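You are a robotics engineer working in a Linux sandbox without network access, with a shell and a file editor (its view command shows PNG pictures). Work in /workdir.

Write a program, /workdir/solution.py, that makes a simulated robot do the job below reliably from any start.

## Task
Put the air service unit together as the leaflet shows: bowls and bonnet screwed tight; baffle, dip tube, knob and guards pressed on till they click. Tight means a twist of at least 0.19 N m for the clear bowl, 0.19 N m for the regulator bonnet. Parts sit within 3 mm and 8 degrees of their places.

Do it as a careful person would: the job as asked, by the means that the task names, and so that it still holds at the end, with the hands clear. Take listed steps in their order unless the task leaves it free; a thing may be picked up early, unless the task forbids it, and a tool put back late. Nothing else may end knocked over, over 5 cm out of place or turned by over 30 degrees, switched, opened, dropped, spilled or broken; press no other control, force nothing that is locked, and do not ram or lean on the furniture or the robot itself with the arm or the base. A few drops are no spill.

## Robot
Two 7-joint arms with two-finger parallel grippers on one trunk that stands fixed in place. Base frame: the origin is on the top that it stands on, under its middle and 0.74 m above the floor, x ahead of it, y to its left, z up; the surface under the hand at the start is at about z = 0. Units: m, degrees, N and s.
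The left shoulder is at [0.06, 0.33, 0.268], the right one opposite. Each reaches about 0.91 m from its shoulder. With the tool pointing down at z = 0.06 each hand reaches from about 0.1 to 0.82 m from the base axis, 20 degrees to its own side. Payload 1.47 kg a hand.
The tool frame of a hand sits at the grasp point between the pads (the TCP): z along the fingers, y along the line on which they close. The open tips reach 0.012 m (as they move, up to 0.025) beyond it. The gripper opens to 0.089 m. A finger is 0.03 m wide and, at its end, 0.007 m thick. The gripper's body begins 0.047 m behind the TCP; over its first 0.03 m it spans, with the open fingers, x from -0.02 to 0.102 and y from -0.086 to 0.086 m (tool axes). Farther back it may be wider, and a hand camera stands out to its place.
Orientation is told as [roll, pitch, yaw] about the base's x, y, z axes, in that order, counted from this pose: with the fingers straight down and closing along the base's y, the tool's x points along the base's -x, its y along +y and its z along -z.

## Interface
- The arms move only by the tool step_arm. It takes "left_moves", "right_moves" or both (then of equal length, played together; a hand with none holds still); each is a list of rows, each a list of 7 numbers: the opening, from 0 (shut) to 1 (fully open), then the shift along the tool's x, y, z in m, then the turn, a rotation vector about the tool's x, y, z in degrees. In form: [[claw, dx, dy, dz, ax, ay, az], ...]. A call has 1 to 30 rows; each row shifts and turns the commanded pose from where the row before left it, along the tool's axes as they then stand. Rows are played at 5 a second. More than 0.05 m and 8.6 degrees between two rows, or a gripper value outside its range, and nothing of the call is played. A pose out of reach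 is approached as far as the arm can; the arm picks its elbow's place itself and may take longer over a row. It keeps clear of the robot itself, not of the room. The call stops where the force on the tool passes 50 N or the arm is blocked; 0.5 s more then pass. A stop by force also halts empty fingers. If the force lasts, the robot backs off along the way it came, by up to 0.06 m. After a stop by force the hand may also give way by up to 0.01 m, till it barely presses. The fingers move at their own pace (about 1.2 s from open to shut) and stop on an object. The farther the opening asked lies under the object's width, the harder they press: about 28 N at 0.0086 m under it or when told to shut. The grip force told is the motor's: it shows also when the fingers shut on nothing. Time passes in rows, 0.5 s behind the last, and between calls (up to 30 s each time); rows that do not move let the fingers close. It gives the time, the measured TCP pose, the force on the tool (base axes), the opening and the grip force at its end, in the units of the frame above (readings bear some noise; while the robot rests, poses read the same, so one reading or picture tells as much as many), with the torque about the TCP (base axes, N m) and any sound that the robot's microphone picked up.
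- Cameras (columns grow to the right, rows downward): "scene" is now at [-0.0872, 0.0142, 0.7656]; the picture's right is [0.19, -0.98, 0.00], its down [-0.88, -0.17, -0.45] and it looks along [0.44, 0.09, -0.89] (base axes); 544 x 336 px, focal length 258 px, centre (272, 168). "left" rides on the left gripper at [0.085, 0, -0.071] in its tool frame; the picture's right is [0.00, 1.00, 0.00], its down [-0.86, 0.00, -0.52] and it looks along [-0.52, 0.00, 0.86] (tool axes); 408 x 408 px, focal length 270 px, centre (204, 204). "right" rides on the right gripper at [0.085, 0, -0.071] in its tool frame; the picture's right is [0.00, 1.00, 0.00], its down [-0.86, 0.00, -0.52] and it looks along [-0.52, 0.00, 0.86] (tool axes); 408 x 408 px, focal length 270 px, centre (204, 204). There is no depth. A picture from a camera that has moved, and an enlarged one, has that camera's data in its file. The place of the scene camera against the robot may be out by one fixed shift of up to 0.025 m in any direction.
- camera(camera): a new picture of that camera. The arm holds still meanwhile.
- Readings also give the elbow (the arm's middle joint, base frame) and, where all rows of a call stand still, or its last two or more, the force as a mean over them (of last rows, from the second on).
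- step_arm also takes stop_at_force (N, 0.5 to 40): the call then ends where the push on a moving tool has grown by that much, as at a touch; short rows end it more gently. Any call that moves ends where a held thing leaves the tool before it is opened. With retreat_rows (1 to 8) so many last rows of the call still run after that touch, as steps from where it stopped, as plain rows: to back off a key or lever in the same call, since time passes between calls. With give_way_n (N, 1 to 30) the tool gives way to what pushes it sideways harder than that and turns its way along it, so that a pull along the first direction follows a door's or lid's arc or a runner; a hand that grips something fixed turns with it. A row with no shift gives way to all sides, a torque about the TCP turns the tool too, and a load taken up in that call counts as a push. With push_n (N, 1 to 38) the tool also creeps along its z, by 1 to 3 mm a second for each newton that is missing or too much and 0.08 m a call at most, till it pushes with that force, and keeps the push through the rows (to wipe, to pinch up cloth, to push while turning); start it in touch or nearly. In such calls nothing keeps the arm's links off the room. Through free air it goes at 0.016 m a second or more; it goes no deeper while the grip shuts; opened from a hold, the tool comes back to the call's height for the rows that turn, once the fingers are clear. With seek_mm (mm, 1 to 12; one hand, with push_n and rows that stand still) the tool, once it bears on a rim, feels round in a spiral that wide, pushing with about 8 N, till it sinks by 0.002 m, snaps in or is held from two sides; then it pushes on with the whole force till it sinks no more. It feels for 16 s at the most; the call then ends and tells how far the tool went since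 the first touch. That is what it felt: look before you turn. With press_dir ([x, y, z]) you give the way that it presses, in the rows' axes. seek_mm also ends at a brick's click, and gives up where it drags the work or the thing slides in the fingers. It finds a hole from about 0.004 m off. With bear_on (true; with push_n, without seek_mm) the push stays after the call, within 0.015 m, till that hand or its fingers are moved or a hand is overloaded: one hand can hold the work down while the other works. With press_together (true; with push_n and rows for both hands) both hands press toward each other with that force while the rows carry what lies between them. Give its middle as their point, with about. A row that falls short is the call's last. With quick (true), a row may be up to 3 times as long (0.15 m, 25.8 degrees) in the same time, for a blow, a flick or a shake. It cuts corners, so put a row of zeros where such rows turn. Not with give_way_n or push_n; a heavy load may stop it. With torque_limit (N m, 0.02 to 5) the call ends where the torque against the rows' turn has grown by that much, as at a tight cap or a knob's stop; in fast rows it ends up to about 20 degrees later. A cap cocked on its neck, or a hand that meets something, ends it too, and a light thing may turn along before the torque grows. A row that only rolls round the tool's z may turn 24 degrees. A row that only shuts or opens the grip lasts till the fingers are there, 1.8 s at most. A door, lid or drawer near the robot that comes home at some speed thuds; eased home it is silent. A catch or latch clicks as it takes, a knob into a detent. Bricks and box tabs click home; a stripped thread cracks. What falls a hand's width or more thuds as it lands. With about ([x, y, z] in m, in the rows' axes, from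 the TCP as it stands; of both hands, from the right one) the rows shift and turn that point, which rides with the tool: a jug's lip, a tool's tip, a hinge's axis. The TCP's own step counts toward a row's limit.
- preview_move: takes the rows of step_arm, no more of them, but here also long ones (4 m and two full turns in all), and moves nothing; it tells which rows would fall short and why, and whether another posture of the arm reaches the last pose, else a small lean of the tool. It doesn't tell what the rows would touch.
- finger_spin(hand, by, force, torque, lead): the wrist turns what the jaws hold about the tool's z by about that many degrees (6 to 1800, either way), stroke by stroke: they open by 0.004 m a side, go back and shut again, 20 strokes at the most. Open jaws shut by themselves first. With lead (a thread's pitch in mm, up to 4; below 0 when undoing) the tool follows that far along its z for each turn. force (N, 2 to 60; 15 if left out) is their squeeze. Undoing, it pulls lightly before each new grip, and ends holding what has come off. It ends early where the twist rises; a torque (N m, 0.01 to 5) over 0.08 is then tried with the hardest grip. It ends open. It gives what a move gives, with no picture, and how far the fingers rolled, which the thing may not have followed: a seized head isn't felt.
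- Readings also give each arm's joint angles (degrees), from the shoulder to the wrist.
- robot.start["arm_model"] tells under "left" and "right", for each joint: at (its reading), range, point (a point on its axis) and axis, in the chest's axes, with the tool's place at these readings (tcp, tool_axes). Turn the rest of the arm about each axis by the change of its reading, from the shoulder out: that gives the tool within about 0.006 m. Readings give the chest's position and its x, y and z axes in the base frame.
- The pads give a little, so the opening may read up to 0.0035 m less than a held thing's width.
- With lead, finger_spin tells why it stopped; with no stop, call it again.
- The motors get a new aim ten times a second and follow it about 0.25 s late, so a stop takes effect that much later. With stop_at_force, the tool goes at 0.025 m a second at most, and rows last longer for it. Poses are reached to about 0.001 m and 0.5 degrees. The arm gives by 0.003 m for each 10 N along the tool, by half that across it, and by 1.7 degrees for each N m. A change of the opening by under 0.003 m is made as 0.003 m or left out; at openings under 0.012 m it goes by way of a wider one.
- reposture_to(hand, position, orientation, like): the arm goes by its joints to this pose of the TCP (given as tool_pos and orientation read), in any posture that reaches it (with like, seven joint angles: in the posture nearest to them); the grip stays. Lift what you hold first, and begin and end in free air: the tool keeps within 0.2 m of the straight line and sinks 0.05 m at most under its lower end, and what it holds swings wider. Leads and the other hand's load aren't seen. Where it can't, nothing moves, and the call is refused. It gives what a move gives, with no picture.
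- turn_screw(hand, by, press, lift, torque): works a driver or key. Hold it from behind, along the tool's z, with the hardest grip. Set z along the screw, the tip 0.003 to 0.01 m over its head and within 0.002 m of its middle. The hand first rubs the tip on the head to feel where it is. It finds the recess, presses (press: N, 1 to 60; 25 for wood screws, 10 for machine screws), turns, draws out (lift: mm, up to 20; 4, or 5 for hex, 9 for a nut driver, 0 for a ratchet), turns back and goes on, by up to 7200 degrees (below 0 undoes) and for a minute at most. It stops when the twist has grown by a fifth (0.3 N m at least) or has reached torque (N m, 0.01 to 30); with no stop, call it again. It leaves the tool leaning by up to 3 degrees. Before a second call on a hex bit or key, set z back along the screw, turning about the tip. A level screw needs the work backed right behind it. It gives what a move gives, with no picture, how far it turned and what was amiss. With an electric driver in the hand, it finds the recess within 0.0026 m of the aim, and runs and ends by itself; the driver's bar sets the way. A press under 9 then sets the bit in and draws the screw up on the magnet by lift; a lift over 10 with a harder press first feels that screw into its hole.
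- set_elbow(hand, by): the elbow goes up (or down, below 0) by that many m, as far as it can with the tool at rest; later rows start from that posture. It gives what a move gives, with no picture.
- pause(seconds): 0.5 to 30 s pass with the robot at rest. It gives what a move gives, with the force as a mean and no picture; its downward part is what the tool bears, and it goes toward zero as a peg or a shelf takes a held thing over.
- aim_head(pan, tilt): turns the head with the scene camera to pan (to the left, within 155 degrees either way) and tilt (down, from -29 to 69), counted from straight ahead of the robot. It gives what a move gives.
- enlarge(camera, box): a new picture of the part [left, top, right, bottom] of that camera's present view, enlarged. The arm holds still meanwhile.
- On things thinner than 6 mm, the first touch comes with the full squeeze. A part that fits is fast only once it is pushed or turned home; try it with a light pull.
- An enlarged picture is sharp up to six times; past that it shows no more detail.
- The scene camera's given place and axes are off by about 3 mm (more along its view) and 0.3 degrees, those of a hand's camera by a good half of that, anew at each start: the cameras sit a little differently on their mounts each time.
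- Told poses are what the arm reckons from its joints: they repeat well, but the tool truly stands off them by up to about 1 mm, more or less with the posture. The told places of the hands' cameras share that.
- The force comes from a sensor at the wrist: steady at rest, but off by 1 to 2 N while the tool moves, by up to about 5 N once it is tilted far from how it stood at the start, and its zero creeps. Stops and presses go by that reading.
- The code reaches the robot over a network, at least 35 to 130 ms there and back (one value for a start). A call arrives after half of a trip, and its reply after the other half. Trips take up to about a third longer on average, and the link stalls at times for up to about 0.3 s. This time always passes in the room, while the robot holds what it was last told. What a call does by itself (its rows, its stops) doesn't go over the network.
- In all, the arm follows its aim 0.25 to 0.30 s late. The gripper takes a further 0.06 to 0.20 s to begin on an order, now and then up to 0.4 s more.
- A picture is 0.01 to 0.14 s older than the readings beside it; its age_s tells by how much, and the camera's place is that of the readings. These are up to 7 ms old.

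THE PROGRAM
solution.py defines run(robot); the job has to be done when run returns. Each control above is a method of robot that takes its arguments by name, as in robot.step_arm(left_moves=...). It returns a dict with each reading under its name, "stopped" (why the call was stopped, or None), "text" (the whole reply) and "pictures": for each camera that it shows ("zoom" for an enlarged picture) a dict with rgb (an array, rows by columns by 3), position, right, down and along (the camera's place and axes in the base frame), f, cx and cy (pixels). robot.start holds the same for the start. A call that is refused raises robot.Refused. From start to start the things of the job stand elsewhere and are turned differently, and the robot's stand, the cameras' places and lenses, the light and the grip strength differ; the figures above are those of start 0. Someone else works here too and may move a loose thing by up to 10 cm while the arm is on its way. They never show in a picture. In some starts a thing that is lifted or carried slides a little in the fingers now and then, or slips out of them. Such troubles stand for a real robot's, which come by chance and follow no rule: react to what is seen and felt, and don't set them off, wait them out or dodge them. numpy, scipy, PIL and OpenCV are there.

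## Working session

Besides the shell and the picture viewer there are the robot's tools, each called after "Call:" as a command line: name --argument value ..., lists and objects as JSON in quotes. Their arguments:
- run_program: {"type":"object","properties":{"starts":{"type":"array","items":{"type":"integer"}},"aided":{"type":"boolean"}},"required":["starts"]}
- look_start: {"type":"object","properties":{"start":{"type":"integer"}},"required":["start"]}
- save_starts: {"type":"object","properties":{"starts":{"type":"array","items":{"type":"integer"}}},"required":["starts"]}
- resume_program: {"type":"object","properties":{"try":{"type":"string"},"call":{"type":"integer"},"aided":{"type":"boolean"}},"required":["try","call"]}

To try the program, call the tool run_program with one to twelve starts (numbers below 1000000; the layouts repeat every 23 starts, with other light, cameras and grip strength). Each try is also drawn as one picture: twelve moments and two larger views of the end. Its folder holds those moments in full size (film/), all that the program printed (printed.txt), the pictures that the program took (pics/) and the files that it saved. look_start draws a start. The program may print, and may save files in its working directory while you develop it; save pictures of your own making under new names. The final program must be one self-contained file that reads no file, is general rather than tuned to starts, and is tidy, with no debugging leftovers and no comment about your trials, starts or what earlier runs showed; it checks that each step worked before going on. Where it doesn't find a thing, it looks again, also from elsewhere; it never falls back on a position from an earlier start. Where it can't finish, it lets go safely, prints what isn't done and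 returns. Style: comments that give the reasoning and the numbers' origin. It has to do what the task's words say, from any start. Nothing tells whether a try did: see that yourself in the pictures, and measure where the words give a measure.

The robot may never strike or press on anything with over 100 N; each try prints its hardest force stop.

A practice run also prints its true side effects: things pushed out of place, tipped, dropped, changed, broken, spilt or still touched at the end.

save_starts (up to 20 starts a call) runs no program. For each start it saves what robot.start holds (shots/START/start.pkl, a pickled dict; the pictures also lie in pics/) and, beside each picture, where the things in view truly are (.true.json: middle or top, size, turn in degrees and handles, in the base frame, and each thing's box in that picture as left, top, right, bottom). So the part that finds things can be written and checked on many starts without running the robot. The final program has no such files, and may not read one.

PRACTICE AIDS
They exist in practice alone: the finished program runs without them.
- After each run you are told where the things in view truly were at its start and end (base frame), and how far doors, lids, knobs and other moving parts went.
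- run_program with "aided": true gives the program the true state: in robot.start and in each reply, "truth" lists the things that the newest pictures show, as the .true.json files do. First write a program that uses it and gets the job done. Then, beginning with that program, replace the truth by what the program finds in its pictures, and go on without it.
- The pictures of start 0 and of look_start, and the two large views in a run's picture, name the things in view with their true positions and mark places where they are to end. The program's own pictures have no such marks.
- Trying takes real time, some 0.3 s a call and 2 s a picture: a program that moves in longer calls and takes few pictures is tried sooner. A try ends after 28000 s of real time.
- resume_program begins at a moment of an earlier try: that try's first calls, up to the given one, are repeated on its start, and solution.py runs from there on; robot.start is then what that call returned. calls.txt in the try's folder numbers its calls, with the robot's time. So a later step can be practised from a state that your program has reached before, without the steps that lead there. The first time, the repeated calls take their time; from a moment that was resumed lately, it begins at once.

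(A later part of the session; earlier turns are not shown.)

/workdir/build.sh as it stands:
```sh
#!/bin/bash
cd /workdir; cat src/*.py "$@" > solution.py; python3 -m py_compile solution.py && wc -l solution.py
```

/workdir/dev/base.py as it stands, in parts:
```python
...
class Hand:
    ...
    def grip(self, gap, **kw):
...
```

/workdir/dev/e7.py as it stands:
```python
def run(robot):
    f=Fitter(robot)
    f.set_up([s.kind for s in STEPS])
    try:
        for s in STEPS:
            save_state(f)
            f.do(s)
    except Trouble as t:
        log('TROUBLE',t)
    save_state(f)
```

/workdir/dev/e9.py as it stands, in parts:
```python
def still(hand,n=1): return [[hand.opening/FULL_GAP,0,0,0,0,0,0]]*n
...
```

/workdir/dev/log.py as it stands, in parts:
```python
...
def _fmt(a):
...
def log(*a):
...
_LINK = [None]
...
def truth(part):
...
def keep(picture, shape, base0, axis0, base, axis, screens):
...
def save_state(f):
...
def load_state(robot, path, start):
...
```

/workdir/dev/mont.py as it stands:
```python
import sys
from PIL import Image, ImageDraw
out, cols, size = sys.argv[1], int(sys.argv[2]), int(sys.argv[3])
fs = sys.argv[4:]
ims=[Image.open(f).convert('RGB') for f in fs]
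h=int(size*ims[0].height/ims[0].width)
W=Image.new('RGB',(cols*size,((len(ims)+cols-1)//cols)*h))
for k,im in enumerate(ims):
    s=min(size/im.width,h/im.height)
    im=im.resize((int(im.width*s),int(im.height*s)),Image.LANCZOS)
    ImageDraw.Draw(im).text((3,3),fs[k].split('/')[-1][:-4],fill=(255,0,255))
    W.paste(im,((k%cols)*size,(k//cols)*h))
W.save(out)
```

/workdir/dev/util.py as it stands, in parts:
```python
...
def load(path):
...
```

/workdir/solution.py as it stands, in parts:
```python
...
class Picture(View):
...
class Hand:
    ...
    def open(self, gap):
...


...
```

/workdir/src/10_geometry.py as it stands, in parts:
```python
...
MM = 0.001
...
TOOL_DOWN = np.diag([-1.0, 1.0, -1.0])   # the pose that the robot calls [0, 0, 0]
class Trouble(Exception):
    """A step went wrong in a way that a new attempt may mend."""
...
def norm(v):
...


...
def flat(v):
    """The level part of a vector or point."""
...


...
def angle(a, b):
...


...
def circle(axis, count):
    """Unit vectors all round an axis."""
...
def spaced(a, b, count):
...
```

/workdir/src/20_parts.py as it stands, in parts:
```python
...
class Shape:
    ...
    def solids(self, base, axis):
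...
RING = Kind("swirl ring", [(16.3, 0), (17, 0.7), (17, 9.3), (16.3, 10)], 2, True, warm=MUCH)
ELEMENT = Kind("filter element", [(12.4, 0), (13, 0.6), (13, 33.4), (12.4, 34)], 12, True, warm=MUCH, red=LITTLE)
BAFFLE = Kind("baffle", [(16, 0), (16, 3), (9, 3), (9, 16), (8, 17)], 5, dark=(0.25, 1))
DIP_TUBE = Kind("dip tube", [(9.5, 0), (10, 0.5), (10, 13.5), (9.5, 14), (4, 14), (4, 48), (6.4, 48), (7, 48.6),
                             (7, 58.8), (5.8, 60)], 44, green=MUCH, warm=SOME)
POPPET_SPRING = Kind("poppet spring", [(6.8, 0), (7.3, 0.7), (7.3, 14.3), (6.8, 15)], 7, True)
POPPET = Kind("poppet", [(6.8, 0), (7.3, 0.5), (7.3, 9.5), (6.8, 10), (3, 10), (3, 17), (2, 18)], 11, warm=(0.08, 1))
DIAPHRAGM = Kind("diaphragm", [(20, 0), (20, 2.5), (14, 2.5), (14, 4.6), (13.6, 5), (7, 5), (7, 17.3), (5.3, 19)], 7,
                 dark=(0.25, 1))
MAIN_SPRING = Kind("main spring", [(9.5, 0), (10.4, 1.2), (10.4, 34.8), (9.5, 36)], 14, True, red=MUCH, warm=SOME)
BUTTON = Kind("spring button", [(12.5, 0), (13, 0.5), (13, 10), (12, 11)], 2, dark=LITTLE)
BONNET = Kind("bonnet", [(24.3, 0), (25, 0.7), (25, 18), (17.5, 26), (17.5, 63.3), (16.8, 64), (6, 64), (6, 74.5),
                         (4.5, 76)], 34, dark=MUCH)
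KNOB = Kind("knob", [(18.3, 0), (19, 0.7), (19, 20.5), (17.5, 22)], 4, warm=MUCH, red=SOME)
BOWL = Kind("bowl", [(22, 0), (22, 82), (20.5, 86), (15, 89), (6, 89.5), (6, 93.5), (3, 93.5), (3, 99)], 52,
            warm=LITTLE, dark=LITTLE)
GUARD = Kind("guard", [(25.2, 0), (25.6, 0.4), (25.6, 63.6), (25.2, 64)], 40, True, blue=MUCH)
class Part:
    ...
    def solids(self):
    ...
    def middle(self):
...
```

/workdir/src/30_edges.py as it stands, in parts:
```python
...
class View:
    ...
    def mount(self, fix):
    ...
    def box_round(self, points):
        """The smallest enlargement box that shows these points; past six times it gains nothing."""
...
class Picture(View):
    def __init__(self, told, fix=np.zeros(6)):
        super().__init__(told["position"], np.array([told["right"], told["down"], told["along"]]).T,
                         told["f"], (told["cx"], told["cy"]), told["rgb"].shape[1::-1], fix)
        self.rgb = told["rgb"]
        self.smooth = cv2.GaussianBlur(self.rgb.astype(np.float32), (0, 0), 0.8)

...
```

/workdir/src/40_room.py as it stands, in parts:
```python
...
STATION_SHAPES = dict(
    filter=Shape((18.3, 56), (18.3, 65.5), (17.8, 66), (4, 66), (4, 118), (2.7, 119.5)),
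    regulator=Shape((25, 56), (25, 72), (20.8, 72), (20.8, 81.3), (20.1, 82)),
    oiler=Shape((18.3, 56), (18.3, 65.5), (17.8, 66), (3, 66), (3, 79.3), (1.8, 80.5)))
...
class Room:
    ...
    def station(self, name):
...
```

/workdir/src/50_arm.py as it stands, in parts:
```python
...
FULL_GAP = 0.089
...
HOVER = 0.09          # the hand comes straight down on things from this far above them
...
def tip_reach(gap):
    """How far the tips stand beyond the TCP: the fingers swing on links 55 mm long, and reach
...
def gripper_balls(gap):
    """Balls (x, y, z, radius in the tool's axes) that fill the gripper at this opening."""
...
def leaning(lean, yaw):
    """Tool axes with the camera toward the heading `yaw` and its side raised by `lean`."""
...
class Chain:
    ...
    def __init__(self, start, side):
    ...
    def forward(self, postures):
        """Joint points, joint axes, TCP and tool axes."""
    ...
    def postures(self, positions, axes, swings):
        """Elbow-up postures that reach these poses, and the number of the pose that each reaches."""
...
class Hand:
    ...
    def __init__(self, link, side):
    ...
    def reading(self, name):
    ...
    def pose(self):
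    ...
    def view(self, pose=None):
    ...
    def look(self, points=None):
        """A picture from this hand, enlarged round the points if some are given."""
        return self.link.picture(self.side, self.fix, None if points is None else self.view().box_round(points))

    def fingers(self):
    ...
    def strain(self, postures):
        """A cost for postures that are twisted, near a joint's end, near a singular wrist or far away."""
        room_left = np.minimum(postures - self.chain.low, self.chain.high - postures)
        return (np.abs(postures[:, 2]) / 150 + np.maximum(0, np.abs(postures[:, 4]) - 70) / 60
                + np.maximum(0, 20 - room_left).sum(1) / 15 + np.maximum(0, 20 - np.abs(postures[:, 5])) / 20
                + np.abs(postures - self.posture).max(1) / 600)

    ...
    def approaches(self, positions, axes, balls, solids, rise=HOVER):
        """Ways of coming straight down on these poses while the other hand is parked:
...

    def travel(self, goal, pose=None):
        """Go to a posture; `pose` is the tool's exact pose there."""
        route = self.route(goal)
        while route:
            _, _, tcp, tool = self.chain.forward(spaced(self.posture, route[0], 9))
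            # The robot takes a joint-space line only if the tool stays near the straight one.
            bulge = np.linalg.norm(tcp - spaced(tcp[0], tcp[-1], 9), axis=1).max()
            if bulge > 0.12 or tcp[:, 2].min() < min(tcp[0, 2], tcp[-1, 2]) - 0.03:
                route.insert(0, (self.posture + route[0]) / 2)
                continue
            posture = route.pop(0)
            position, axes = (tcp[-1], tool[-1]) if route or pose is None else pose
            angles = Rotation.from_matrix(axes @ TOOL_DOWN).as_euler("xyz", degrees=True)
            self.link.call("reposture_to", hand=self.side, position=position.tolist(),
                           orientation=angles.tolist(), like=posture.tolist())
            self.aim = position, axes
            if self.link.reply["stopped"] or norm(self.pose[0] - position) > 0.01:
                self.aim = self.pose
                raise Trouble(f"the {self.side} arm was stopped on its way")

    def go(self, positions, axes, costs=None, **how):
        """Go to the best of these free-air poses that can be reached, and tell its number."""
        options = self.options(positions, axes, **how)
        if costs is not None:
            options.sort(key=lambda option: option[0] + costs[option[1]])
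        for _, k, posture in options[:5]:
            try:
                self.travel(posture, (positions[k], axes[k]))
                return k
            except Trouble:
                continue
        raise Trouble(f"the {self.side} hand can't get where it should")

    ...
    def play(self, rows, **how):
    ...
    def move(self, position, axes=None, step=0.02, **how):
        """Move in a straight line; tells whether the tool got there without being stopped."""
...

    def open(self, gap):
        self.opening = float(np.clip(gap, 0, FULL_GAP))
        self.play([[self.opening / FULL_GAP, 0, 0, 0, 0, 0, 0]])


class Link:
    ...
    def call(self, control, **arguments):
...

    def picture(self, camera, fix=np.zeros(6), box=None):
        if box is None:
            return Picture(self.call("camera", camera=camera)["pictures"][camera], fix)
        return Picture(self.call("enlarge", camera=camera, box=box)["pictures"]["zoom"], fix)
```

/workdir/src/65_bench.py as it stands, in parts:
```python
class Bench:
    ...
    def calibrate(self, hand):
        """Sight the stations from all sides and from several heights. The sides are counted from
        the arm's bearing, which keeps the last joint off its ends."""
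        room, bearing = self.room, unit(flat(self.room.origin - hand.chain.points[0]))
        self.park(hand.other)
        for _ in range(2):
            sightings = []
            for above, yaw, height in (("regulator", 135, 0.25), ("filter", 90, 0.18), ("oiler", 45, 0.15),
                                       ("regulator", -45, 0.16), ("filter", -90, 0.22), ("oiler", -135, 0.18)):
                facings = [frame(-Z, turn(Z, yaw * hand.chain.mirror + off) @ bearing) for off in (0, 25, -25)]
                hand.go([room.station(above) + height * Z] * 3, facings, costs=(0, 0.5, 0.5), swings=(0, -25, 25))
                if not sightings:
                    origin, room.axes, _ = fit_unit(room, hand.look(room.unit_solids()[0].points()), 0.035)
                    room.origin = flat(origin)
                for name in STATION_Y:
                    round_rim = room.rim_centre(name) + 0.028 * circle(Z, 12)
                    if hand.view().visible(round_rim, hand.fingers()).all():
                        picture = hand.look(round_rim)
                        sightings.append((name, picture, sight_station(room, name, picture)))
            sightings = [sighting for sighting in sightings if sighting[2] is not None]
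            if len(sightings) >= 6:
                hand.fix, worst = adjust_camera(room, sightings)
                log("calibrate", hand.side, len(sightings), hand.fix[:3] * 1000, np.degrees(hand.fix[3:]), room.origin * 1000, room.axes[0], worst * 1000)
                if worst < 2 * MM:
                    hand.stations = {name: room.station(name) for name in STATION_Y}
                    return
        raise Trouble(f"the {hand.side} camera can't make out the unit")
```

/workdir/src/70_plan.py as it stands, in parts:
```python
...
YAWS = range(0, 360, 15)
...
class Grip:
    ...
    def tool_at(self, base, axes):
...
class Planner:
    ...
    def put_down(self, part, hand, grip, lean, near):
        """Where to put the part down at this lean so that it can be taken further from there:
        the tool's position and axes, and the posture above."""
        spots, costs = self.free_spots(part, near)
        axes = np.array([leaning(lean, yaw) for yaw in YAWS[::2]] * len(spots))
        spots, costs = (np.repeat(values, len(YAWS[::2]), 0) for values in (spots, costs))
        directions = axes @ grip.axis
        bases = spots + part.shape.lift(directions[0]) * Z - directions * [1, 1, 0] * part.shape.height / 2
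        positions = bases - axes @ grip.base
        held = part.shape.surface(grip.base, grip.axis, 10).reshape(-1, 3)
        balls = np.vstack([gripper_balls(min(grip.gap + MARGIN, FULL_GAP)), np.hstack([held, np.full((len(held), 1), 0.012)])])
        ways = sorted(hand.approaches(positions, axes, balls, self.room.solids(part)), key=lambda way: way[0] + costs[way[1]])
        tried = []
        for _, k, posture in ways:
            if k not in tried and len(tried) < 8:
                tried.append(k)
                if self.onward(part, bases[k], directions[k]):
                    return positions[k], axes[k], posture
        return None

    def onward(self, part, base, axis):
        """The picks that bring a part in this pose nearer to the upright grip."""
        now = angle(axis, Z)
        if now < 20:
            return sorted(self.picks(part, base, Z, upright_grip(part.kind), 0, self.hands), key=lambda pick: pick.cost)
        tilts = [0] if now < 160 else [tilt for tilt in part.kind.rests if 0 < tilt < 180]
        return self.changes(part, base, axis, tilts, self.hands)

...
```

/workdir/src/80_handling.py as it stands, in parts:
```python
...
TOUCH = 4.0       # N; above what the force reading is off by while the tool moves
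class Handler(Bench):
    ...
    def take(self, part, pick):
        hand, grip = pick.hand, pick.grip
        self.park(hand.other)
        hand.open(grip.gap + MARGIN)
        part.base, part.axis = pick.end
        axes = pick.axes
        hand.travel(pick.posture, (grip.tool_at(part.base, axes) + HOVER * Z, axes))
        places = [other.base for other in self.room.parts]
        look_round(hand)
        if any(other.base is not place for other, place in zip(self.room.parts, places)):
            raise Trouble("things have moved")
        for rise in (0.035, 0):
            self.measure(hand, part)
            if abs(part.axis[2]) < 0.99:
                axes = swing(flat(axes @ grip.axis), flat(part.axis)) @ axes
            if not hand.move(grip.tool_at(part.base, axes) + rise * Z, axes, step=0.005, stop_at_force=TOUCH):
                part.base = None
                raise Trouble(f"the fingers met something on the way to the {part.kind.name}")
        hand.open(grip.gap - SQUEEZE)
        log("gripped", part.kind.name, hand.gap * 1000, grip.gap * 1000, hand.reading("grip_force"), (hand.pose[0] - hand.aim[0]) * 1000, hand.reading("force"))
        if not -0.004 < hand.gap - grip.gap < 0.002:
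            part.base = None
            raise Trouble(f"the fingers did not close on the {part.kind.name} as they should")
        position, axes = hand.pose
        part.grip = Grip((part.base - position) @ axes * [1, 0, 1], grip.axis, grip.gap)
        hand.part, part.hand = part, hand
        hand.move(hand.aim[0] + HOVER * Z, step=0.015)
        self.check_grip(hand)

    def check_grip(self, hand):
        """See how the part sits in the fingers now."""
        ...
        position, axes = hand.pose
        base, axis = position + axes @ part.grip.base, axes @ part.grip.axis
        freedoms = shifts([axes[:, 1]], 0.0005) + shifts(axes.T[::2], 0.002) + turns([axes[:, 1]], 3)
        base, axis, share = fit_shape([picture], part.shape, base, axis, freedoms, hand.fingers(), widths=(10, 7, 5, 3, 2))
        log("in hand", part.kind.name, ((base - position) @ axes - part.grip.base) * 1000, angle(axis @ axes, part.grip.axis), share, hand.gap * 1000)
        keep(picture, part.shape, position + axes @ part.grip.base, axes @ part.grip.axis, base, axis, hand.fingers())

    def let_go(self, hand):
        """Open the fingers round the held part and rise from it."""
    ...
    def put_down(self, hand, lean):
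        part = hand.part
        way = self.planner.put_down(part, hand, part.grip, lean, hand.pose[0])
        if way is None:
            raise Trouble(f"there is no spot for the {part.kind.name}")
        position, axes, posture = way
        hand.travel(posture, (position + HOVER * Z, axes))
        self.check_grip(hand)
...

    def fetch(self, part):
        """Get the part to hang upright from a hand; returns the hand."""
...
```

View /workdir/pics/m0.png

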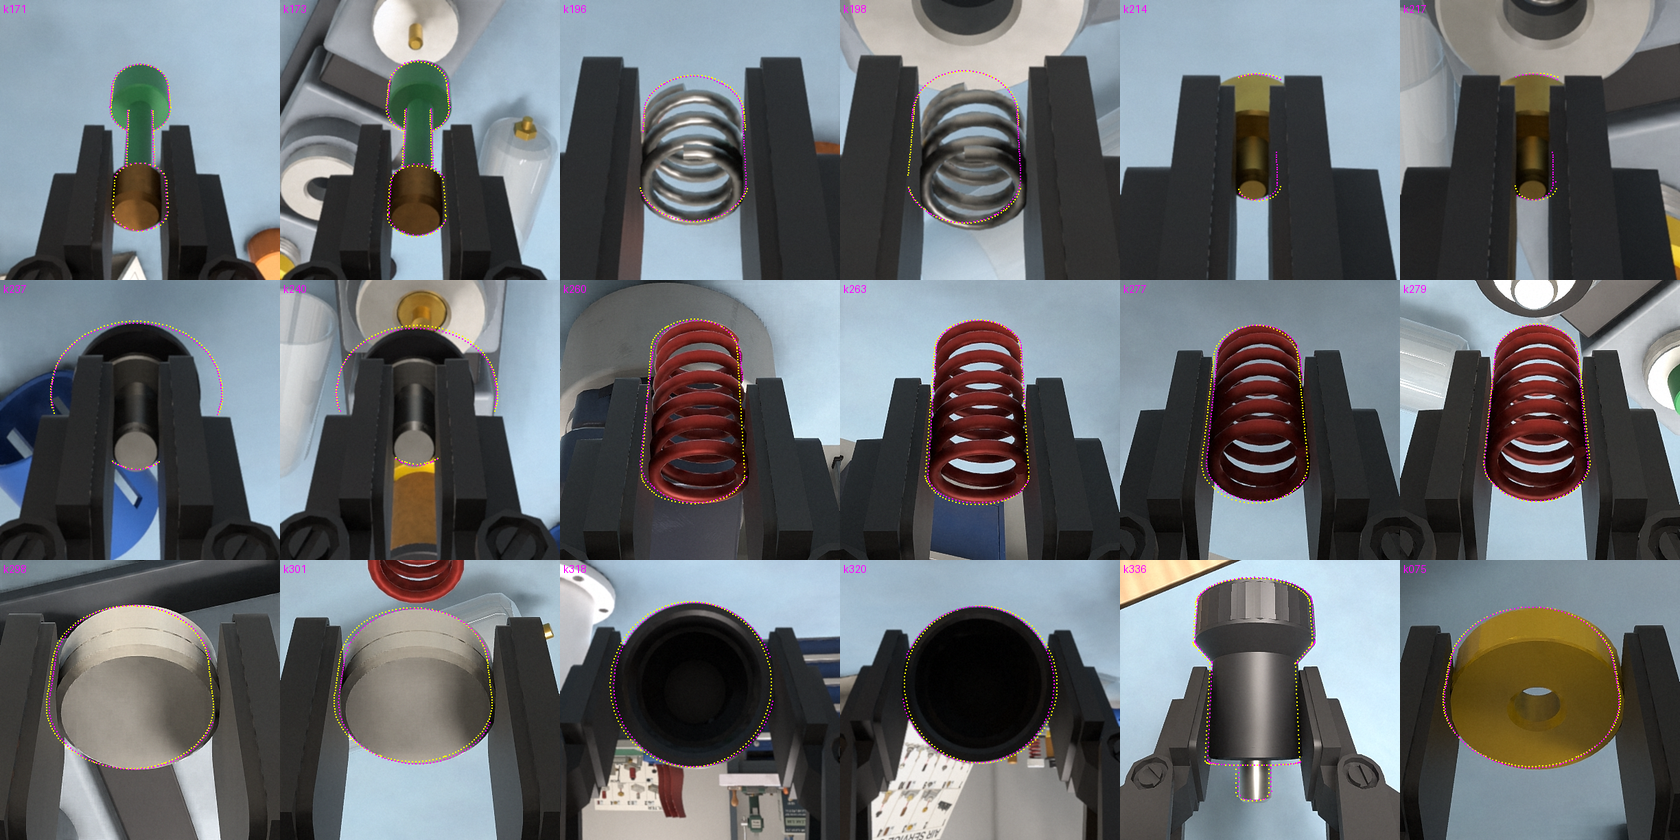

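```bash
cd /workdir && python3 - <<'E'
exec(open('/workdir/solution.py').read()); exec(open('/workdir/dev/util.py').read())
for k in (196,198,277,279,318,320):
    d=pickle.load(open('runs/015_start1/k%d.pkl'%k,'rb')); p=Picture(d['told'])
    print(k,((d['base']-p.eye)@p.axes*1000).round(2), p.f,p.middle)
for f in glob.glob('shots/1/pics/*.true.json'):
    for t in json.load(open(f))['things']: print(t['name'],t['size'],end=' | ')
print()
print(sorted(os.listdir('runs/015_start1/pics'))[::2])
E
grep -n "" runs/015_start1/calls.txt | sed -n 225,240p
```

```text
196 [ -0.27  20.06 135.47] 1341.9 [199.  -34.8]
198 [ -1.66  19.57 135.2 ] 1392.8 [201.4 -41.3]
277 [ -0.92  15.76 138.67] 809.1 [204.  21.]
279 [ -0.14  15.41 138.65] 809.1 [201.  21.]
318 [ -1.73  26.79 110.28] 519.0 [199.2  46.2]
320 [  0.37  26.89 110.03] 491.2 [204.   52.8]
swirl ring [0.034, 0.034, 0.01] | filter element [0.026, 0.026, 0.034] | poppet spring [0.015, 0.015, 0.015] | brass poppet [0.015, 0.015, 0.018] | regulator diaphragm [0.04, 0.04, 0.019] | main spring [0.021, 0.021, 0.036] | spring button [0.026, 0.026, 0.011] | filter baffle [0.032, 0.032, 0.017] | clear bowl [0.044, 0.044, 0.099] | bowl guard [0.051, 0.051, 0.064] | clear bowl [0.044, 0.044, 0.099] | bowl guard [0.051, 0.051, 0.064] | regulator knob [0.038, 0.038, 0.022] | dip tube [0.02, 0.02, 0.06] | leaflet [0.42, 0.193, 0.265] | swirl ring [0.034, 0.034, 0.01] | filter element [0.026, 0.026, 0.034] | poppet spring [0.015, 0.015, 0.015] | brass poppet [0.015, 0.015, 0.018] | regulator diaphragm [0.04, 0.04, 0.019] | main spring [0.021, 0.021, 0.036] | spring button [0.026, 0.026, 0.011] | filter baffle [0.032, 0.032, 0.017] | clear bowl [0.044, 0.044, 0.099] | bowl guard [0.051, 0.051, 0.064] | clear bowl [0.044, 0.044, 0.099] | bowl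 guard [0.051, 0.051, 0.064] | regulator knob [0.038, 0.038, 0.022] | dip tube [0.02, 0.02, 0.06] | leaflet [0.42, 0.193, 0.265] | swirl ring [0.034, 0.034, 0.01] | filter element [0.026, 0.026, 0.034] | poppet spring [0.015, 0.015, 0.015] | brass poppet [0.015, 0.015, 0.018] | regulator diaphragm [0.04, 0.04, 0.019] | main spring [0.021, 0.021, 0.036] | spring button [0.026, 0.026, 0.011] | filter baffle [0.032, 0.032, 0.017] | clear bowl [0.044, 0.044, 0.099] | bowl guard [0.051, 0.051, 0.064] | clear bowl [0.044, 0.044, 0.099] | bowl guard [0.051, 0.051, 0.064] | regulator knob [0.038, 0.038, 0.022] | dip tube [0.02, 0.02, 0.06] | leaflet [0.42, 0.193, 0.265] | 
['190_zoom.json', '193_right.json', '194_zoom.json', '196_zoom.json', '201_zoom.json', '203_zoom.json', '207_zoom.json', '211_zoom.json', '219_zoom.json', '222_right.json', '223_zoom.json', '225_zoom.json', '230_zoom.json', '232_zoom.json', '235_zoom.json', '238_zoom.json', '242_right.json', '243_zoom.json', '245_zoom.json', '249_zoom.json', '253_zoom.json', '256_zoom.json', '259_zoom.json', '262_zoom.json', '267_right.json', '268_zoom.json', '270_zoom.json', '274_zoom.json', '278_zoom.json', '281_zoom.json', '284_zoom.json', '288_zoom.json', '292_left.json', '293_zoom.json', '295_zoom.json', '300_zoom.json', '303_zoom.json', '310_left.json', '311_zoom.json', '314_zoom.json', '318_zoom.json', '320_zoom.json', '323_zoom.json', '327_zoom.json', '330_zoom.json', '333_left.json', '334_zoom.json', '336_zoom.json', '340_zoom.json', '343_zoom.json', '347_zoom.json', '350_zoom.json', '354_right.json', '355_zoom.json', '357_zoom.json', '362_zoom.json', '364_zoom.json', '374_left.json', '375_zoom.json', '377_zoom.json', '381_zoom.json']
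225:225 270.9 s step_arm
226:226 270.9 s enlarge
227:227 272.0 s step_arm
228:228 274.1 s reposture_to
229:229 275.9 s reposture_to
230:230 276.0 s camera
231:231 276.1 s enlarge
232:232 279.1 s step_arm
233:233 279.2 s enlarge
234:234 281.4 s step_arm
235:235 283.3 s step_arm
236:236 285.1 s step_arm
237:237 285.2 s enlarge
238:238 287.3 s reposture_to
239:239 288.7 s reposture_to
240:240 288.7 s enlarge
```

```bash
cd /workdir && cat > dev/e10.py <<'E'
def run(robot):
    f=load_state(robot,'014_start1/state161',1)
    h=f.hands[1]
    def rel(tag):
        r=robot.camera(camera='right'); p=Picture(r['pictures']['right'])
        keys=[k for k in r if k.startswith('right')]
        f.link.reply={**f.link.reply,**r}
        pos,ax=h.pose
        log(tag,len(keys),r['clock'],pos*1000,h.reading('orientation'),'cam',((p.eye-pos)@ax*1000),np.degrees(Rotation.from_matrix((ax@h.camera[1]).T@p.axes).as_rotvec()),'eye',p.eye*1000,r['pictures']['right'].get('age_s'))
    for spot,yaw in (((0.35,-0.15,0.25),40),((0.3,-0.3,0.2),-60),((0.35,-0.06,0.2),-120)):
        h.go([np.array(spot)],[leaning(0,yaw)]); log('went',h.pose[0]*1000,h.reading('orientation'))
        rel('a'); rel('b'); f.link.call('pause',seconds=0.5); rel('c'); f.link.call('pause',seconds=1); rel('d')
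        h.move(h.aim[0]+0.09*Z,step=0.015); log('moved',h.pose[0]*1000,h.reading('orientation')); rel('e'); f.link.call('pause',seconds=0.5); rel('f')
    r=robot.enlarge(camera='right',box=[100,100,200,200]); print(list(r), list(r['pictures']['zoom']))
E
./build.sh dev/log.py dev/e10.py;  python3 dev/mont.py pics/m0.png 3 400 runs/015_start1/pics/{268,270,288}_zoom.png 
```

```text
1681 solution.py
```

Call:
resume_program --try "014_start1" --call 161

```text
start 1: the program crashed; ended at 175 s after 2 calls; force stops 0; side effects: none; picture: runs/016_start1/film.png
truly, at the start (base frame, m): swirl ring middle [0.444, 0.126, 0.005], turned 136.0 degrees; filter element middle [0.231, 0.245, 0.017], turned -8.0 degrees; poppet spring middle [0.49, -0.34, 0.008], turned -66.0 degrees; brass poppet middle [0.368, -0.414, 0.009], turned 42.0 degrees; regulator diaphragm middle [0.261, 0.074, 0.01], turned 53.0 degrees; main spring middle [0.11, -0.014, 0.018], turned -66.0 degrees; spring button middle [0.423, -0.122, 0.006], turned -125.0 degrees; filter baffle middle [0.386, 0.337, 0.009], turned 111.0 degrees; clear bowl middle [0.419, 0.024, 0.022], turned 75.0 degrees; bowl guard middle [0.472, 0.22, 0.026], turned -63.0 degrees; clear bowl middle [0.234, -0.068, 0.022], turned -67.0 degrees; bowl guard middle [0.237, 0.17, 0.026], turned -128.0 degrees; regulator knob middle [0.431, -0.25, 0.011], turned -159.0 degrees; dip tube middle [0.427, -0.344, 0.009], turned -119.0 degrees; leaflet middle [0.627, -0.06, 0.133], turned -90.0 degrees
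truly, at the end (base frame, m): swirl ring middle [0.347, 0.028, 0.071], turned 137.0 degrees; filter element middle [0.348, 0.028, 0.093], turned -72.0 degrees; poppet spring middle [0.49, -0.34, 0.008], turned -66.0 degrees; brass poppet middle [0.368, -0.414, 0.009], turned 42.0 degrees; regulator diaphragm middle [0.261, 0.074, 0.01], turned 53.0 degrees; main spring middle [0.11, -0.014, 0.018], turned -66.0 degrees; spring button middle [0.423, -0.122, 0.006], turned -125.0 degrees; filter baffle middle [0.348, 0.028, 0.119], turned 112.0 degrees; clear bowl middle [0.419, 0.024, 0.022], turned 75.0 degrees; bowl guard middle [0.472, 0.22, 0.026], turned -63.0 degrees; clear bowl middle [0.234, -0.068, 0.022], turned -67.0 degrees; bowl guard middle [0.237, 0.17, 0.026], turned -128.0 degrees; regulator knob middle [0.431, -0.25, 0.011], turned -159.0 degrees; dip tube middle [0.477, -0.461, 0.03], turned 101.0 degrees; leaflet middle [0.627, -0.06, 0.133], turned -90.0 degrees
#162 went [349.8, -150.2, 250.2] [0.1, -0.1, -140.1]
Traceback (most recent call last):
  File "solution.py", line 1679, in run
    rel('a'); rel('b'); f.link.call('pause',seconds=0.5); rel('c'); f.link.call('pause',seconds=1); rel('d')
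    ~~~^^^^^
  File "solution.py", line 1676, in rel
    log(tag,len(keys),r['clock'],pos*1000,h.reading('orientation'),'cam',((p.eye-pos)@ax*1000),np.degrees(Rotation.from_matrix((ax@h.camera[1]).T@p.axes).as_rotvec()),'eye',p.eye*1000,r['pictures']['right'].get('age_s'))
                      ~^^^^^^^^^
KeyError: 'clock'
```

View /workdir/pics/m0.png

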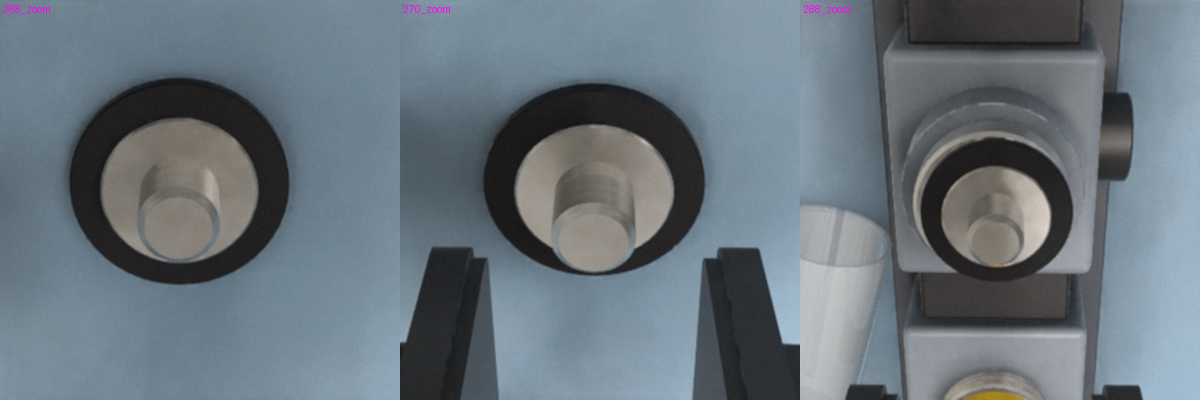

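```bash
cd /workdir && grep "#221\|#244\|#283" runs/015_start1/printed.txt | cut -c1-600; sed -i "s/r\['clock'\],pos/pos/" dev/e10.py; ./build.sh dev/log.py dev/e10.py
```

```text
#221    ~ step_arm 266.1000 [0.3479, -0.0607, 0.1071] F [0.0, -0.3, 0.9] gap 0.0059 row 5 (right hand): it sank and bears again, or is held from two sides; the commanded pose is now the measured one ['the right tool went since the first touch: [-0.001, -0.0001, -0.0093]']
#221 seek [-0.95, 0.47, -1.12] [0.0, -0.3, 0.9]
#244    ~ step_arm 302.6000 [0.3461, -0.061, 0.1138] F [0.4, -0.6, 0.5] gap 0.0141 row 5 (right hand): it sank and bears again, or is held from two sides; the commanded pose is now the measured one ['the right tool went since the first touch: [-0.0026, 0.0, -0.0047]']
#244 seek [-2.68, 0.91, -0.22] [0.4, -0.6, 0.5]
#283    ~ step_arm 357.0000 [0.3471, -0.0607, 0.1254] F [0.3, 0.7, 1.7] gap 0.0209 row 5 (left hand): it sank and bears again, or is held from two sides; the commanded pose is now the measured one ['the left tool went since the first touch: [0.0003, 0.0001, -0.0124]']
#283 seek [0.3178, -0.3809, -0.692] [0.3, 0.7, 1.7]
1681 solution.py
```

Call:
resume_program --try "014_start1" --call 161

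```text
start 1: the program ran to its end; ended at 198 s after 34 calls; force stops 0; side effects: none; picture: runs/017_start1/film.png
truly, at the start (base frame, m): swirl ring middle [0.444, 0.126, 0.005], turned 136.0 degrees; filter element middle [0.231, 0.245, 0.017], turned -8.0 degrees; poppet spring middle [0.49, -0.34, 0.008], turned -66.0 degrees; brass poppet middle [0.368, -0.414, 0.009], turned 42.0 degrees; regulator diaphragm middle [0.261, 0.074, 0.01], turned 53.0 degrees; main spring middle [0.11, -0.014, 0.018], turned -66.0 degrees; spring button middle [0.423, -0.122, 0.006], turned -125.0 degrees; filter baffle middle [0.386, 0.337, 0.009], turned 111.0 degrees; clear bowl middle [0.419, 0.024, 0.022], turned 75.0 degrees; bowl guard middle [0.472, 0.22, 0.026], turned -63.0 degrees; clear bowl middle [0.234, -0.068, 0.022], turned -67.0 degrees; bowl guard middle [0.237, 0.17, 0.026], turned -128.0 degrees; regulator knob middle [0.431, -0.25, 0.011], turned -159.0 degrees; dip tube middle [0.427, -0.344, 0.009], turned -119.0 degrees; leaflet middle [0.627, -0.06, 0.133], turned -90.0 degrees
truly, at the end (base frame, m): swirl ring middle [0.347, 0.028, 0.071], turned 137.0 degrees; filter element middle [0.348, 0.028, 0.093], turned -72.0 degrees; regulator diaphragm middle [0.261, 0.074, 0.01], turned 53.0 degrees; main spring middle [0.11, -0.014, 0.018], turned -66.0 degrees; spring button middle [0.423, -0.122, 0.006], turned -125.0 degrees; filter baffle middle [0.348, 0.028, 0.119], turned 112.0 degrees; clear bowl middle [0.419, 0.024, 0.022], turned 75.0 degrees; bowl guard middle [0.472, 0.22, 0.026], turned -63.0 degrees; clear bowl middle [0.234, -0.068, 0.022], turned -67.0 degrees; bowl guard middle [0.237, 0.17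, 0.026], turned -128.0 degrees; regulator knob middle [0.431, -0.25, 0.011], turned -159.0 degrees; dip tube middle [0.477, -0.461, 0.03], turned 101.0 degrees; leaflet middle [0.627, -0.06, 0.133], turned -90.0 degrees
5, 0.065, 0.0572] eye [415.8, -96.5, 320.8] 0.0300
#164 d 0 [350.1, -149.7, 249.3] [0.0, 0.2, -140.2] cam [84.78, 1.18, -71.3] [-0.048, 0.0626, 0.0558] eye [415.8, -96.5, 320.9] 0.0330
#165 moved [349.6, -150.0, 339.8] [0.0, 0.2, -140.2]
#165 e 0 [349.6, -150.0, 339.8] [0.0, 0.2, -140.2] cam [84.65, 1.34, -71.1] [0.0009, 0.0773, 0.0452] eye [415.3, -97.0, 411.2] 0.0350
#166 f 0 [349.6, -150.0, 340.1] [0.0, 0.2, -140.2] cam [84.71, 1.26, -70.8] [-0.0462, 0.0747, 0.0373] eye [415.3, -96.9, 411.2] 0.0380
#167 went [300.1, -300.2, 199.5] [-0.1, -0.3, 120.1]
#167 a 0 [300.1, -300.2, 199.5] [-0.1, -0.3, 120.1] cam [86.42, -0.09, -70.85] [0.0851, 0.0834, 0.0354] eye [343.6, -375.3, 269.9] 0.0390
#167 b 0 [300.1, -300.2, 199.5] [-0.1, -0.3, 120.1] cam [86.33, -0.14, -70.95] [0.0948, 0.1018, 0.0171] eye [343.6, -375.2, 270.0] 0.0530
#168 c 0 [300.2, -300.1, 199.7] [-0.1, -0.2, 120.3] cam [86.47, -0.06, -70.7] [0.0123, 0.0544, 0.1234] eye [343.9, -375.0, 270.1] 0.0360
#169 d 0 [300.2, -300.1, 199.6] [-0.1, -0.2, 120.3] cam [86.47, -0.06, -70.8] [0.0123, 0.0551, 0.1221] eye [343.9, -375.0, 270.1] 0.0390
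#170 moved [300.2, -299.9, 290.1] [-0.1, -0.2, 120.2]
#170 e 0 [300.2, -299.9, 290.1] [-0.1, -0.2, 120.2] cam [86.59, -0.03, -70.9] [0.0281, 0.0699, 0.0518] eye [343.8, -375.0, 360.7] 0.0270
#171 f 0 [300.3, -299.8, 290.1] [-0.1, -0.2, 120.3] cam [86.59, 0.12, -70.8] [0.0112, 0.0471, 0.1352] eye [343.9, -374.9, 360.6] 0.0310
#172 went [350.4, -59.9, 200.2] [-0.1, 0.1, 59.9]
#172 a 0 [350.4, -59.9, 200.2] [-0.1, 0.1, 59.9] cam [86.0, -1.13, -71.05] [-0.017, -0.0022, 0.0739] eye [308.2, -134.7, 271.4] 0.0340
#172 b 0 [350.4, -59.9, 200.2] [-0.1, 0.1, 59.9] cam [86.0, -1.13, -70.95] [-0.0382, -0.0021, 0.0716] eye [308.2, -134.7, 271.3] 0.0280
#173 c 0 [350.2, -59.9, 200.1] [-0.1, 0.0, 59.9] cam [85.96, -1.18, -71.1] [0.0295, 0.0118, 0.0495] eye [308.0, -134.8, 271.2] 0.0310
#174 d 0 [350.2, -59.9, 200.1] [-0.1, 0.0, 59.9] cam [85.96, -1.18, -71.1] [0.0286, 0.0194, 0.0489] eye [308.0, -134.8, 271.2] 0.0340
#175 moved [350.0, -60.1, 290.1] [-0.1, -0.1, 59.9]
#175 e 0 [350.0, -60.1, 290.1] [-0.1, -0.1, 59.9] cam [85.78, -1.49, -71.25] [0.0746, -0.033, 0.058] eye [308.1, -135.1, 361.2] 0.0460
#176 f 0 [349.8, -59.8, 289.7] [-0.1, 0.0, 59.9] cam [85.94, -1.62, -71.2] [0.0254, 0.0107, 0.0471] eye [308.0, -134.9, 360.9] 0.0490
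['stopped', 'text', '4.08 times; it has an f, cx and cy of its own', 'pictures'] ['position', 'right', 'down', 'along', 'f', 'cx', 'cy', 'age_s', 'rgb']
```

```bash
cd /workdir
python3 - <<'E'
p='src/50_arm.py'; s=open(p).read()
s=s.replace('''        """A picture from this hand, enlarged round the points if some are given."""
        return self.link.picture(self.side, self.fix, None if points is None else self.view().box_round(points))
''','''        """A picture from this hand, enlarged round the points if some are given. The camera's told
        place is off by a millimetre or two in a way that doesn't turn with the hand, so it is
        reckoned from the tool's instead."""
        picture = self.link.picture(self.side, None if points is None else self.view().box_round(points))
        picture.told_eye = self.pose[0] + picture.told_axes @ self.camera[1].T @ self.camera[0]
        picture.mount(self.fix)
        return picture
''')
s=s.replace('''    def picture(self, camera, fix=np.zeros(6), box=None):
        if box is None:
            return Picture(self.call("camera", camera=camera)["pictures"][camera], fix)
        return Picture(self.call("enlarge", camera=camera, box=box)["pictures"]["zoom"], fix)
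''','''    def picture(self, camera, box=None):
        if box is None:
            return Picture(self.call("camera", camera=camera)["pictures"][camera])
        return Picture(self.call("enlarge", camera=camera, box=box)["pictures"]["zoom"])
''')
s=s.replace('''        """A cost for postures that are twisted, near a joint's end, near a singular wrist or far away."""''',
'''        """A cost for postures that are twisted, stretched, near a joint's end, near a singular wrist or far away."""''')
s=s.replace('''+ np.maximum(0, 20 - np.abs(postures[:, 5])) / 20
                + np.abs''','''+ np.maximum(0, 20 - np.abs(postures[:, 5])) / 20
                + np.maximum(0, 75 - postures[:, 3]) / 25 + np.abs''')
old=s[s.index("    def travel(self, goal, pose=None):"):s.index("    def go(self, positions")]
new='''    def travel(self, goal, pose=None):
        """Go to a posture; `pose` is the tool's exact pose there."""
        route = self.route(goal)
        while route:
            _, _, tcp, tool = self.chain.forward(spaced(self.posture, route[0], 9))
            # The robot takes a joint-space line only if the tool stays near the straight one;
            # a line that it doesn't take is halved.
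            bulge = np.linalg.norm(tcp - spaced(tcp[0], tcp[-1], 9), axis=1).max()
            position, axes = (tcp[-1], tool[-1]) if len(route) > 1 or pose is None else pose
            if bulge < 0.12 and tcp[:, 2].min() > min(tcp[0, 2], tcp[-1, 2]) - 0.03 and self.reposture(position, axes, route[0]):
                route.pop(0)
            elif np.abs(route[0] - self.posture).max() > 15:
                route.insert(0, (self.posture + route[0]) / 2)
            else:
                raise Trouble(f"the robot won't move its {self.side} arm that way")

    def reposture(self, position, axes, posture):
        """One joint-space line; tells whether the robot took it."""
        angles = Rotation.from_matrix(axes @ TOOL_DOWN).as_euler("xyz", degrees=True)
        try:
            self.link.call("reposture_to", hand=self.side, position=position.tolist(),
                           orientation=angles.tolist(), like=posture.tolist())
        except Trouble:
            return False
        if self.link.reply["stopped"] or norm(self.pose[0] - position) > 0.01:
            self.aim = self.pose
            raise Trouble(f"the {self.side} arm was stopped on its way")
        self.aim = position, axes
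        return True

'''
s=s.replace(old,new)
s=s.replace('''    def open(self, gap):
        self.opening = float(np.clip(gap, 0, FULL_GAP))
        self.play([[self.opening / FULL_GAP, 0, 0, 0, 0, 0, 0]])
''','''    def still(self, rows, **how):
        return self.play([[self.opening / FULL_GAP, 0, 0, 0, 0, 0, 0]] * rows, **how)

    def open(self, gap):
        self.opening = float(np.clip(gap, 0, FULL_GAP))
        self.still(1)

    def push(self, force, rows, **how):
        """Creep along the fingers till they push with this force."""
        self.still(rows, push_n=force, **how)
        self.aim = self.pose[0], self.aim[1]
''')
open(p,'w').write(s)

p='src/30_edges.py'; s=open(p).read()
s=s.replace('''    def __init__(self, told, fix=np.zeros(6)):
        super().__init__(told["position"], np.array([told["right"], told["down"], told["along"]]).T,
                         told["f"], (told["cx"], told["cy"]), told["rgb"].shape[1::-1], fix)''','''    def __init__(self, told):
        super().__init__(told["position"], np.array([told["right"], told["down"], told["along"]]).T,
                         told["f"], (told["cx"], told["cy"]), told["rgb"].shape[1::-1], np.zeros(6))''')
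open(p,'w').write(s)

p='src/65_bench.py'; s=open(p).read()
s=s.replace('''costs=(0, 0.5, 0.5), swings=(0, -25, 25))
''','''costs=(0, 0.5, 0.5), swings=(0, -25, 25))
                self.link.call("pause", seconds=0.5)   # the arm settles by some tenths of a millimetre
''')
open(p,'w').write(s)

p='src/70_plan.py'; s=open(p).read()
old=s[s.index("        tried = []\n"):s.index("    def onward(")]
new='''        totals = {}
        for cost, k, posture in ways:
            best = min((total for total, _ in totals.values()), default=math.inf)
            # No onward pick costs less than nothing, and 1 is as good as a leaning one gets.
            if k not in totals and len(totals) < 10 and best > cost + costs[k] + 1:
                onward = self.onward(part, bases[k], directions[k])
                totals[k] = cost + costs[k] + (onward[0].cost if onward else math.inf), posture
        return [(positions[k], axes[k], totals[k][1]) for k in sorted(totals, key=lambda k: totals[k][0])
                if totals[k][0] < math.inf]

'''
s=s.replace(old,new)
s=s.replace('''        """Where to put the part down at this lean so that it can be taken further from there:
        the tool's position and axes, and the posture above."""''','''        """Ways to put the part down at this lean so that it can be taken further from there, best
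        first: the tool's position and axes, and the posture above."""''')
open(p,'w').write(s)

p='src/80_handling.py'; s=open(p).read()
s=s.replace('''        way = self.planner.put_down(part, hand, part.grip, lean, hand.pose[0])
        if way is None:
            raise Trouble(f"there is no spot for the {part.kind.name}")
        position, axes, posture = way
''','''        ways = self.planner.put_down(part, hand, part.grip, lean, hand.pose[0])
        if not ways:
            raise Trouble(f"there is no spot for the {part.kind.name}")
        position, axes, posture = ways[0]
''')
s=s.replace('''        hand.part, part.hand = part, hand
        hand.move(hand.aim[0] + HOVER * Z, step=0.015)
''','''        hand.part, part.hand = part, hand
        self.check_grip(hand)
        hand.move(hand.aim[0] + HOVER * Z, step=0.015)
''')
s=s.replace('''        position, axes = hand.pose
        base, axis = position + axes @ part.grip.base, axes @ part.grip.axis
        freedoms''','''        freedoms''')
s=s.replace('''share, hand.gap * 1000)
        keep(''','''share, hand.gap * 1000, true_in_hand(hand))
        keep(''')
open(p,'w').write(s)
E
cat >> dev/log.py <<'E'
def true_in_hand(hand):
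    tr = _LINK[0].reply.get('truth'); part = hand.part
    if not tr: return ''
    pos, ax = hand.pose; mid = pos + ax @ (part.grip.base + part.grip.axis * part.shape.height / 2)
    ts = [t for t in (tr['things'] if isinstance(tr, dict) else tr) if part.kind.name.split()[-1] in t['name'] and norm(np.array(t['centre']) - mid) < 0.04]
    if not ts: return 'TRUE?'
    t = min(ts, key=lambda t: norm(np.array(t['centre']) - mid))
    return 'TRUE %s tilt %s/%.0f' % (_fmt(((np.array(t['centre']) - mid) @ ax * 1000).round(1) + 0.0), t['tilt'], angle(ax @ part.grip.axis, Z))
E
cat > src/90_job.py <<'E'
# ---------------------------------------------------------------- the job

@dataclass
class Step:
    kind: Kind
    station: str
    seat: float      # height of the part's foot when it is home, in mm
    how: str = "set"
    rest: float = 0  # how far above its seat the hand can set it down, in mm


STEPS = [Step(RING, "filter", 66), Step(ELEMENT, "filter", 76), Step(BAFFLE, "filter", 110, "press", 1.5),
         Step(DIP_TUBE, "oiler", 66, "press", 1.5),
         Step(POPPET_SPRING, "regulator", 56, rest=20), Step(POPPET, "regulator", 71), Step(DIAPHRAGM, "regulator", 82),
         Step(MAIN_SPRING, "regulator", 87), Step(BUTTON, "regulator", 117), Step(BONNET, "regulator", 72, "screw", 10),
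         Step(KNOB, "regulator", 138, "press", 1.5),
         Step(BOWL, "filter", 56, "screw", 10), Step(BOWL, "oiler", 56, "screw", 10),
         Step(GUARD, "filter", 56, "press", 1.5), Step(GUARD, "oiler", 56, "press", 1.5)]


class Fitter(Handler):
    def top_of(self, station):
        """The height of the highest thing on a station."""
        centre = self.room.station(station)
        return max([STATION_SHAPES[station].height] + [part.base[2] + part.shape.height for part in self.room.parts
                                                       if part.fitted and norm(flat(part.base - centre)) < 0.02])

    def bring_over(self, hand, step):
        """Carry the held part to just over its station; returns the tool's position with the part home."""
        part = hand.part
        seat = hand.stations[step.station] + step.seat * MM * Z
        rise = self.top_of(step.station) - seat[2] + 0.03
        axes = np.array([leaning(0, yaw) for yaw in YAWS])
        positions = part.grip.tool_at(seat, axes)
        beside = [solid for solid in self.room.solids() if norm(flat(solid.centre - seat)) > 0.02 and solid.reach < 0.1 or solid.reach > 0.2]
        ways = hand.approaches(positions + step.rest * MM * Z, axes, gripper_balls(part.grip.gap + 0.008), beside, rise)
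        if not ways:
            raise Trouble(f"the {hand.side} hand can't reach the {step.station}")
        _, k, posture = ways[0]
        hand.travel(posture, (positions[k] + rise * Z, axes[k]))
        self.check_grip(hand)
        return positions[k]

    def lower(self, hand, step, home):
        part, rest = hand.part, home + step.rest * MM * Z
        hand.move(hand.aim[0] - 0.02 * Z, step=0.005, stop_at_force=TOUCH)
        hand.move(rest - 0.004 * Z, step=0.002, stop_at_force=TOUCH)
        log("lowered", part.kind.name, (hand.pose[0] - home) * 1000, hand.reading("force"), hand.reading("moment"))
        if hand.pose[0][2] > rest[2] + 0.0025:
            hand.push(8, 5, seek_mm=3)
            log("sought", part.kind.name, (hand.pose[0] - home) * 1000, hand.reading("force"), hand.reading("moment"))

    def press(self, hand, step, home, part):
        top = step.seat * MM + part.shape.height
        centre = hand.stations[step.station]
        hand.open(0)
        at = centre + (top + tip_reach(0)) * Z
        hand.move(at + 0.012 * Z, step=0.01, stop_at_force=TOUCH)
        hand.move(at - 0.002 * Z, step=0.002, stop_at_force=TOUCH)
        log("touch", (hand.pose[0] - at) * 1000)
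        heard = len(self.link.sounds)
        for force in (10, 14, 18, 22, 26, 30, 34, 38):
            hand.push(force, 8, **PRESS_HOW)
            log("press", force, (hand.pose[0] - at) * 1000, hand.reading("force"), hand.reading("orientation"))
            if len(self.link.sounds) > heard:
                break
        hand.move(hand.aim[0] + HOVER * Z, step=0.015)

    def do(self, step):
        part = next(part for part in self.room.parts if part.kind is step.kind and not part.fitted)
        hand = self.fetch(part)
        home = self.bring_over(hand, step)
        self.lower(hand, step, home)
        if step.how == "screw":
            save_state(self)
            raise Trouble("stop")
        self.let_go(hand)
        part.base, part.axis, part.fitted = self.room.station(step.station) + step.seat * MM * Z, Z, True
        if step.how == "press":
            self.press(hand, step, home, part)
        hand.look(part.middle() + 0.05 * circle(Z, 8))
        truth(part)
PRESS_HOW = dict(give_way_n=3)
E
./build.sh dev/log.py dev/e7.py
```

```text
1731 solution.py
```

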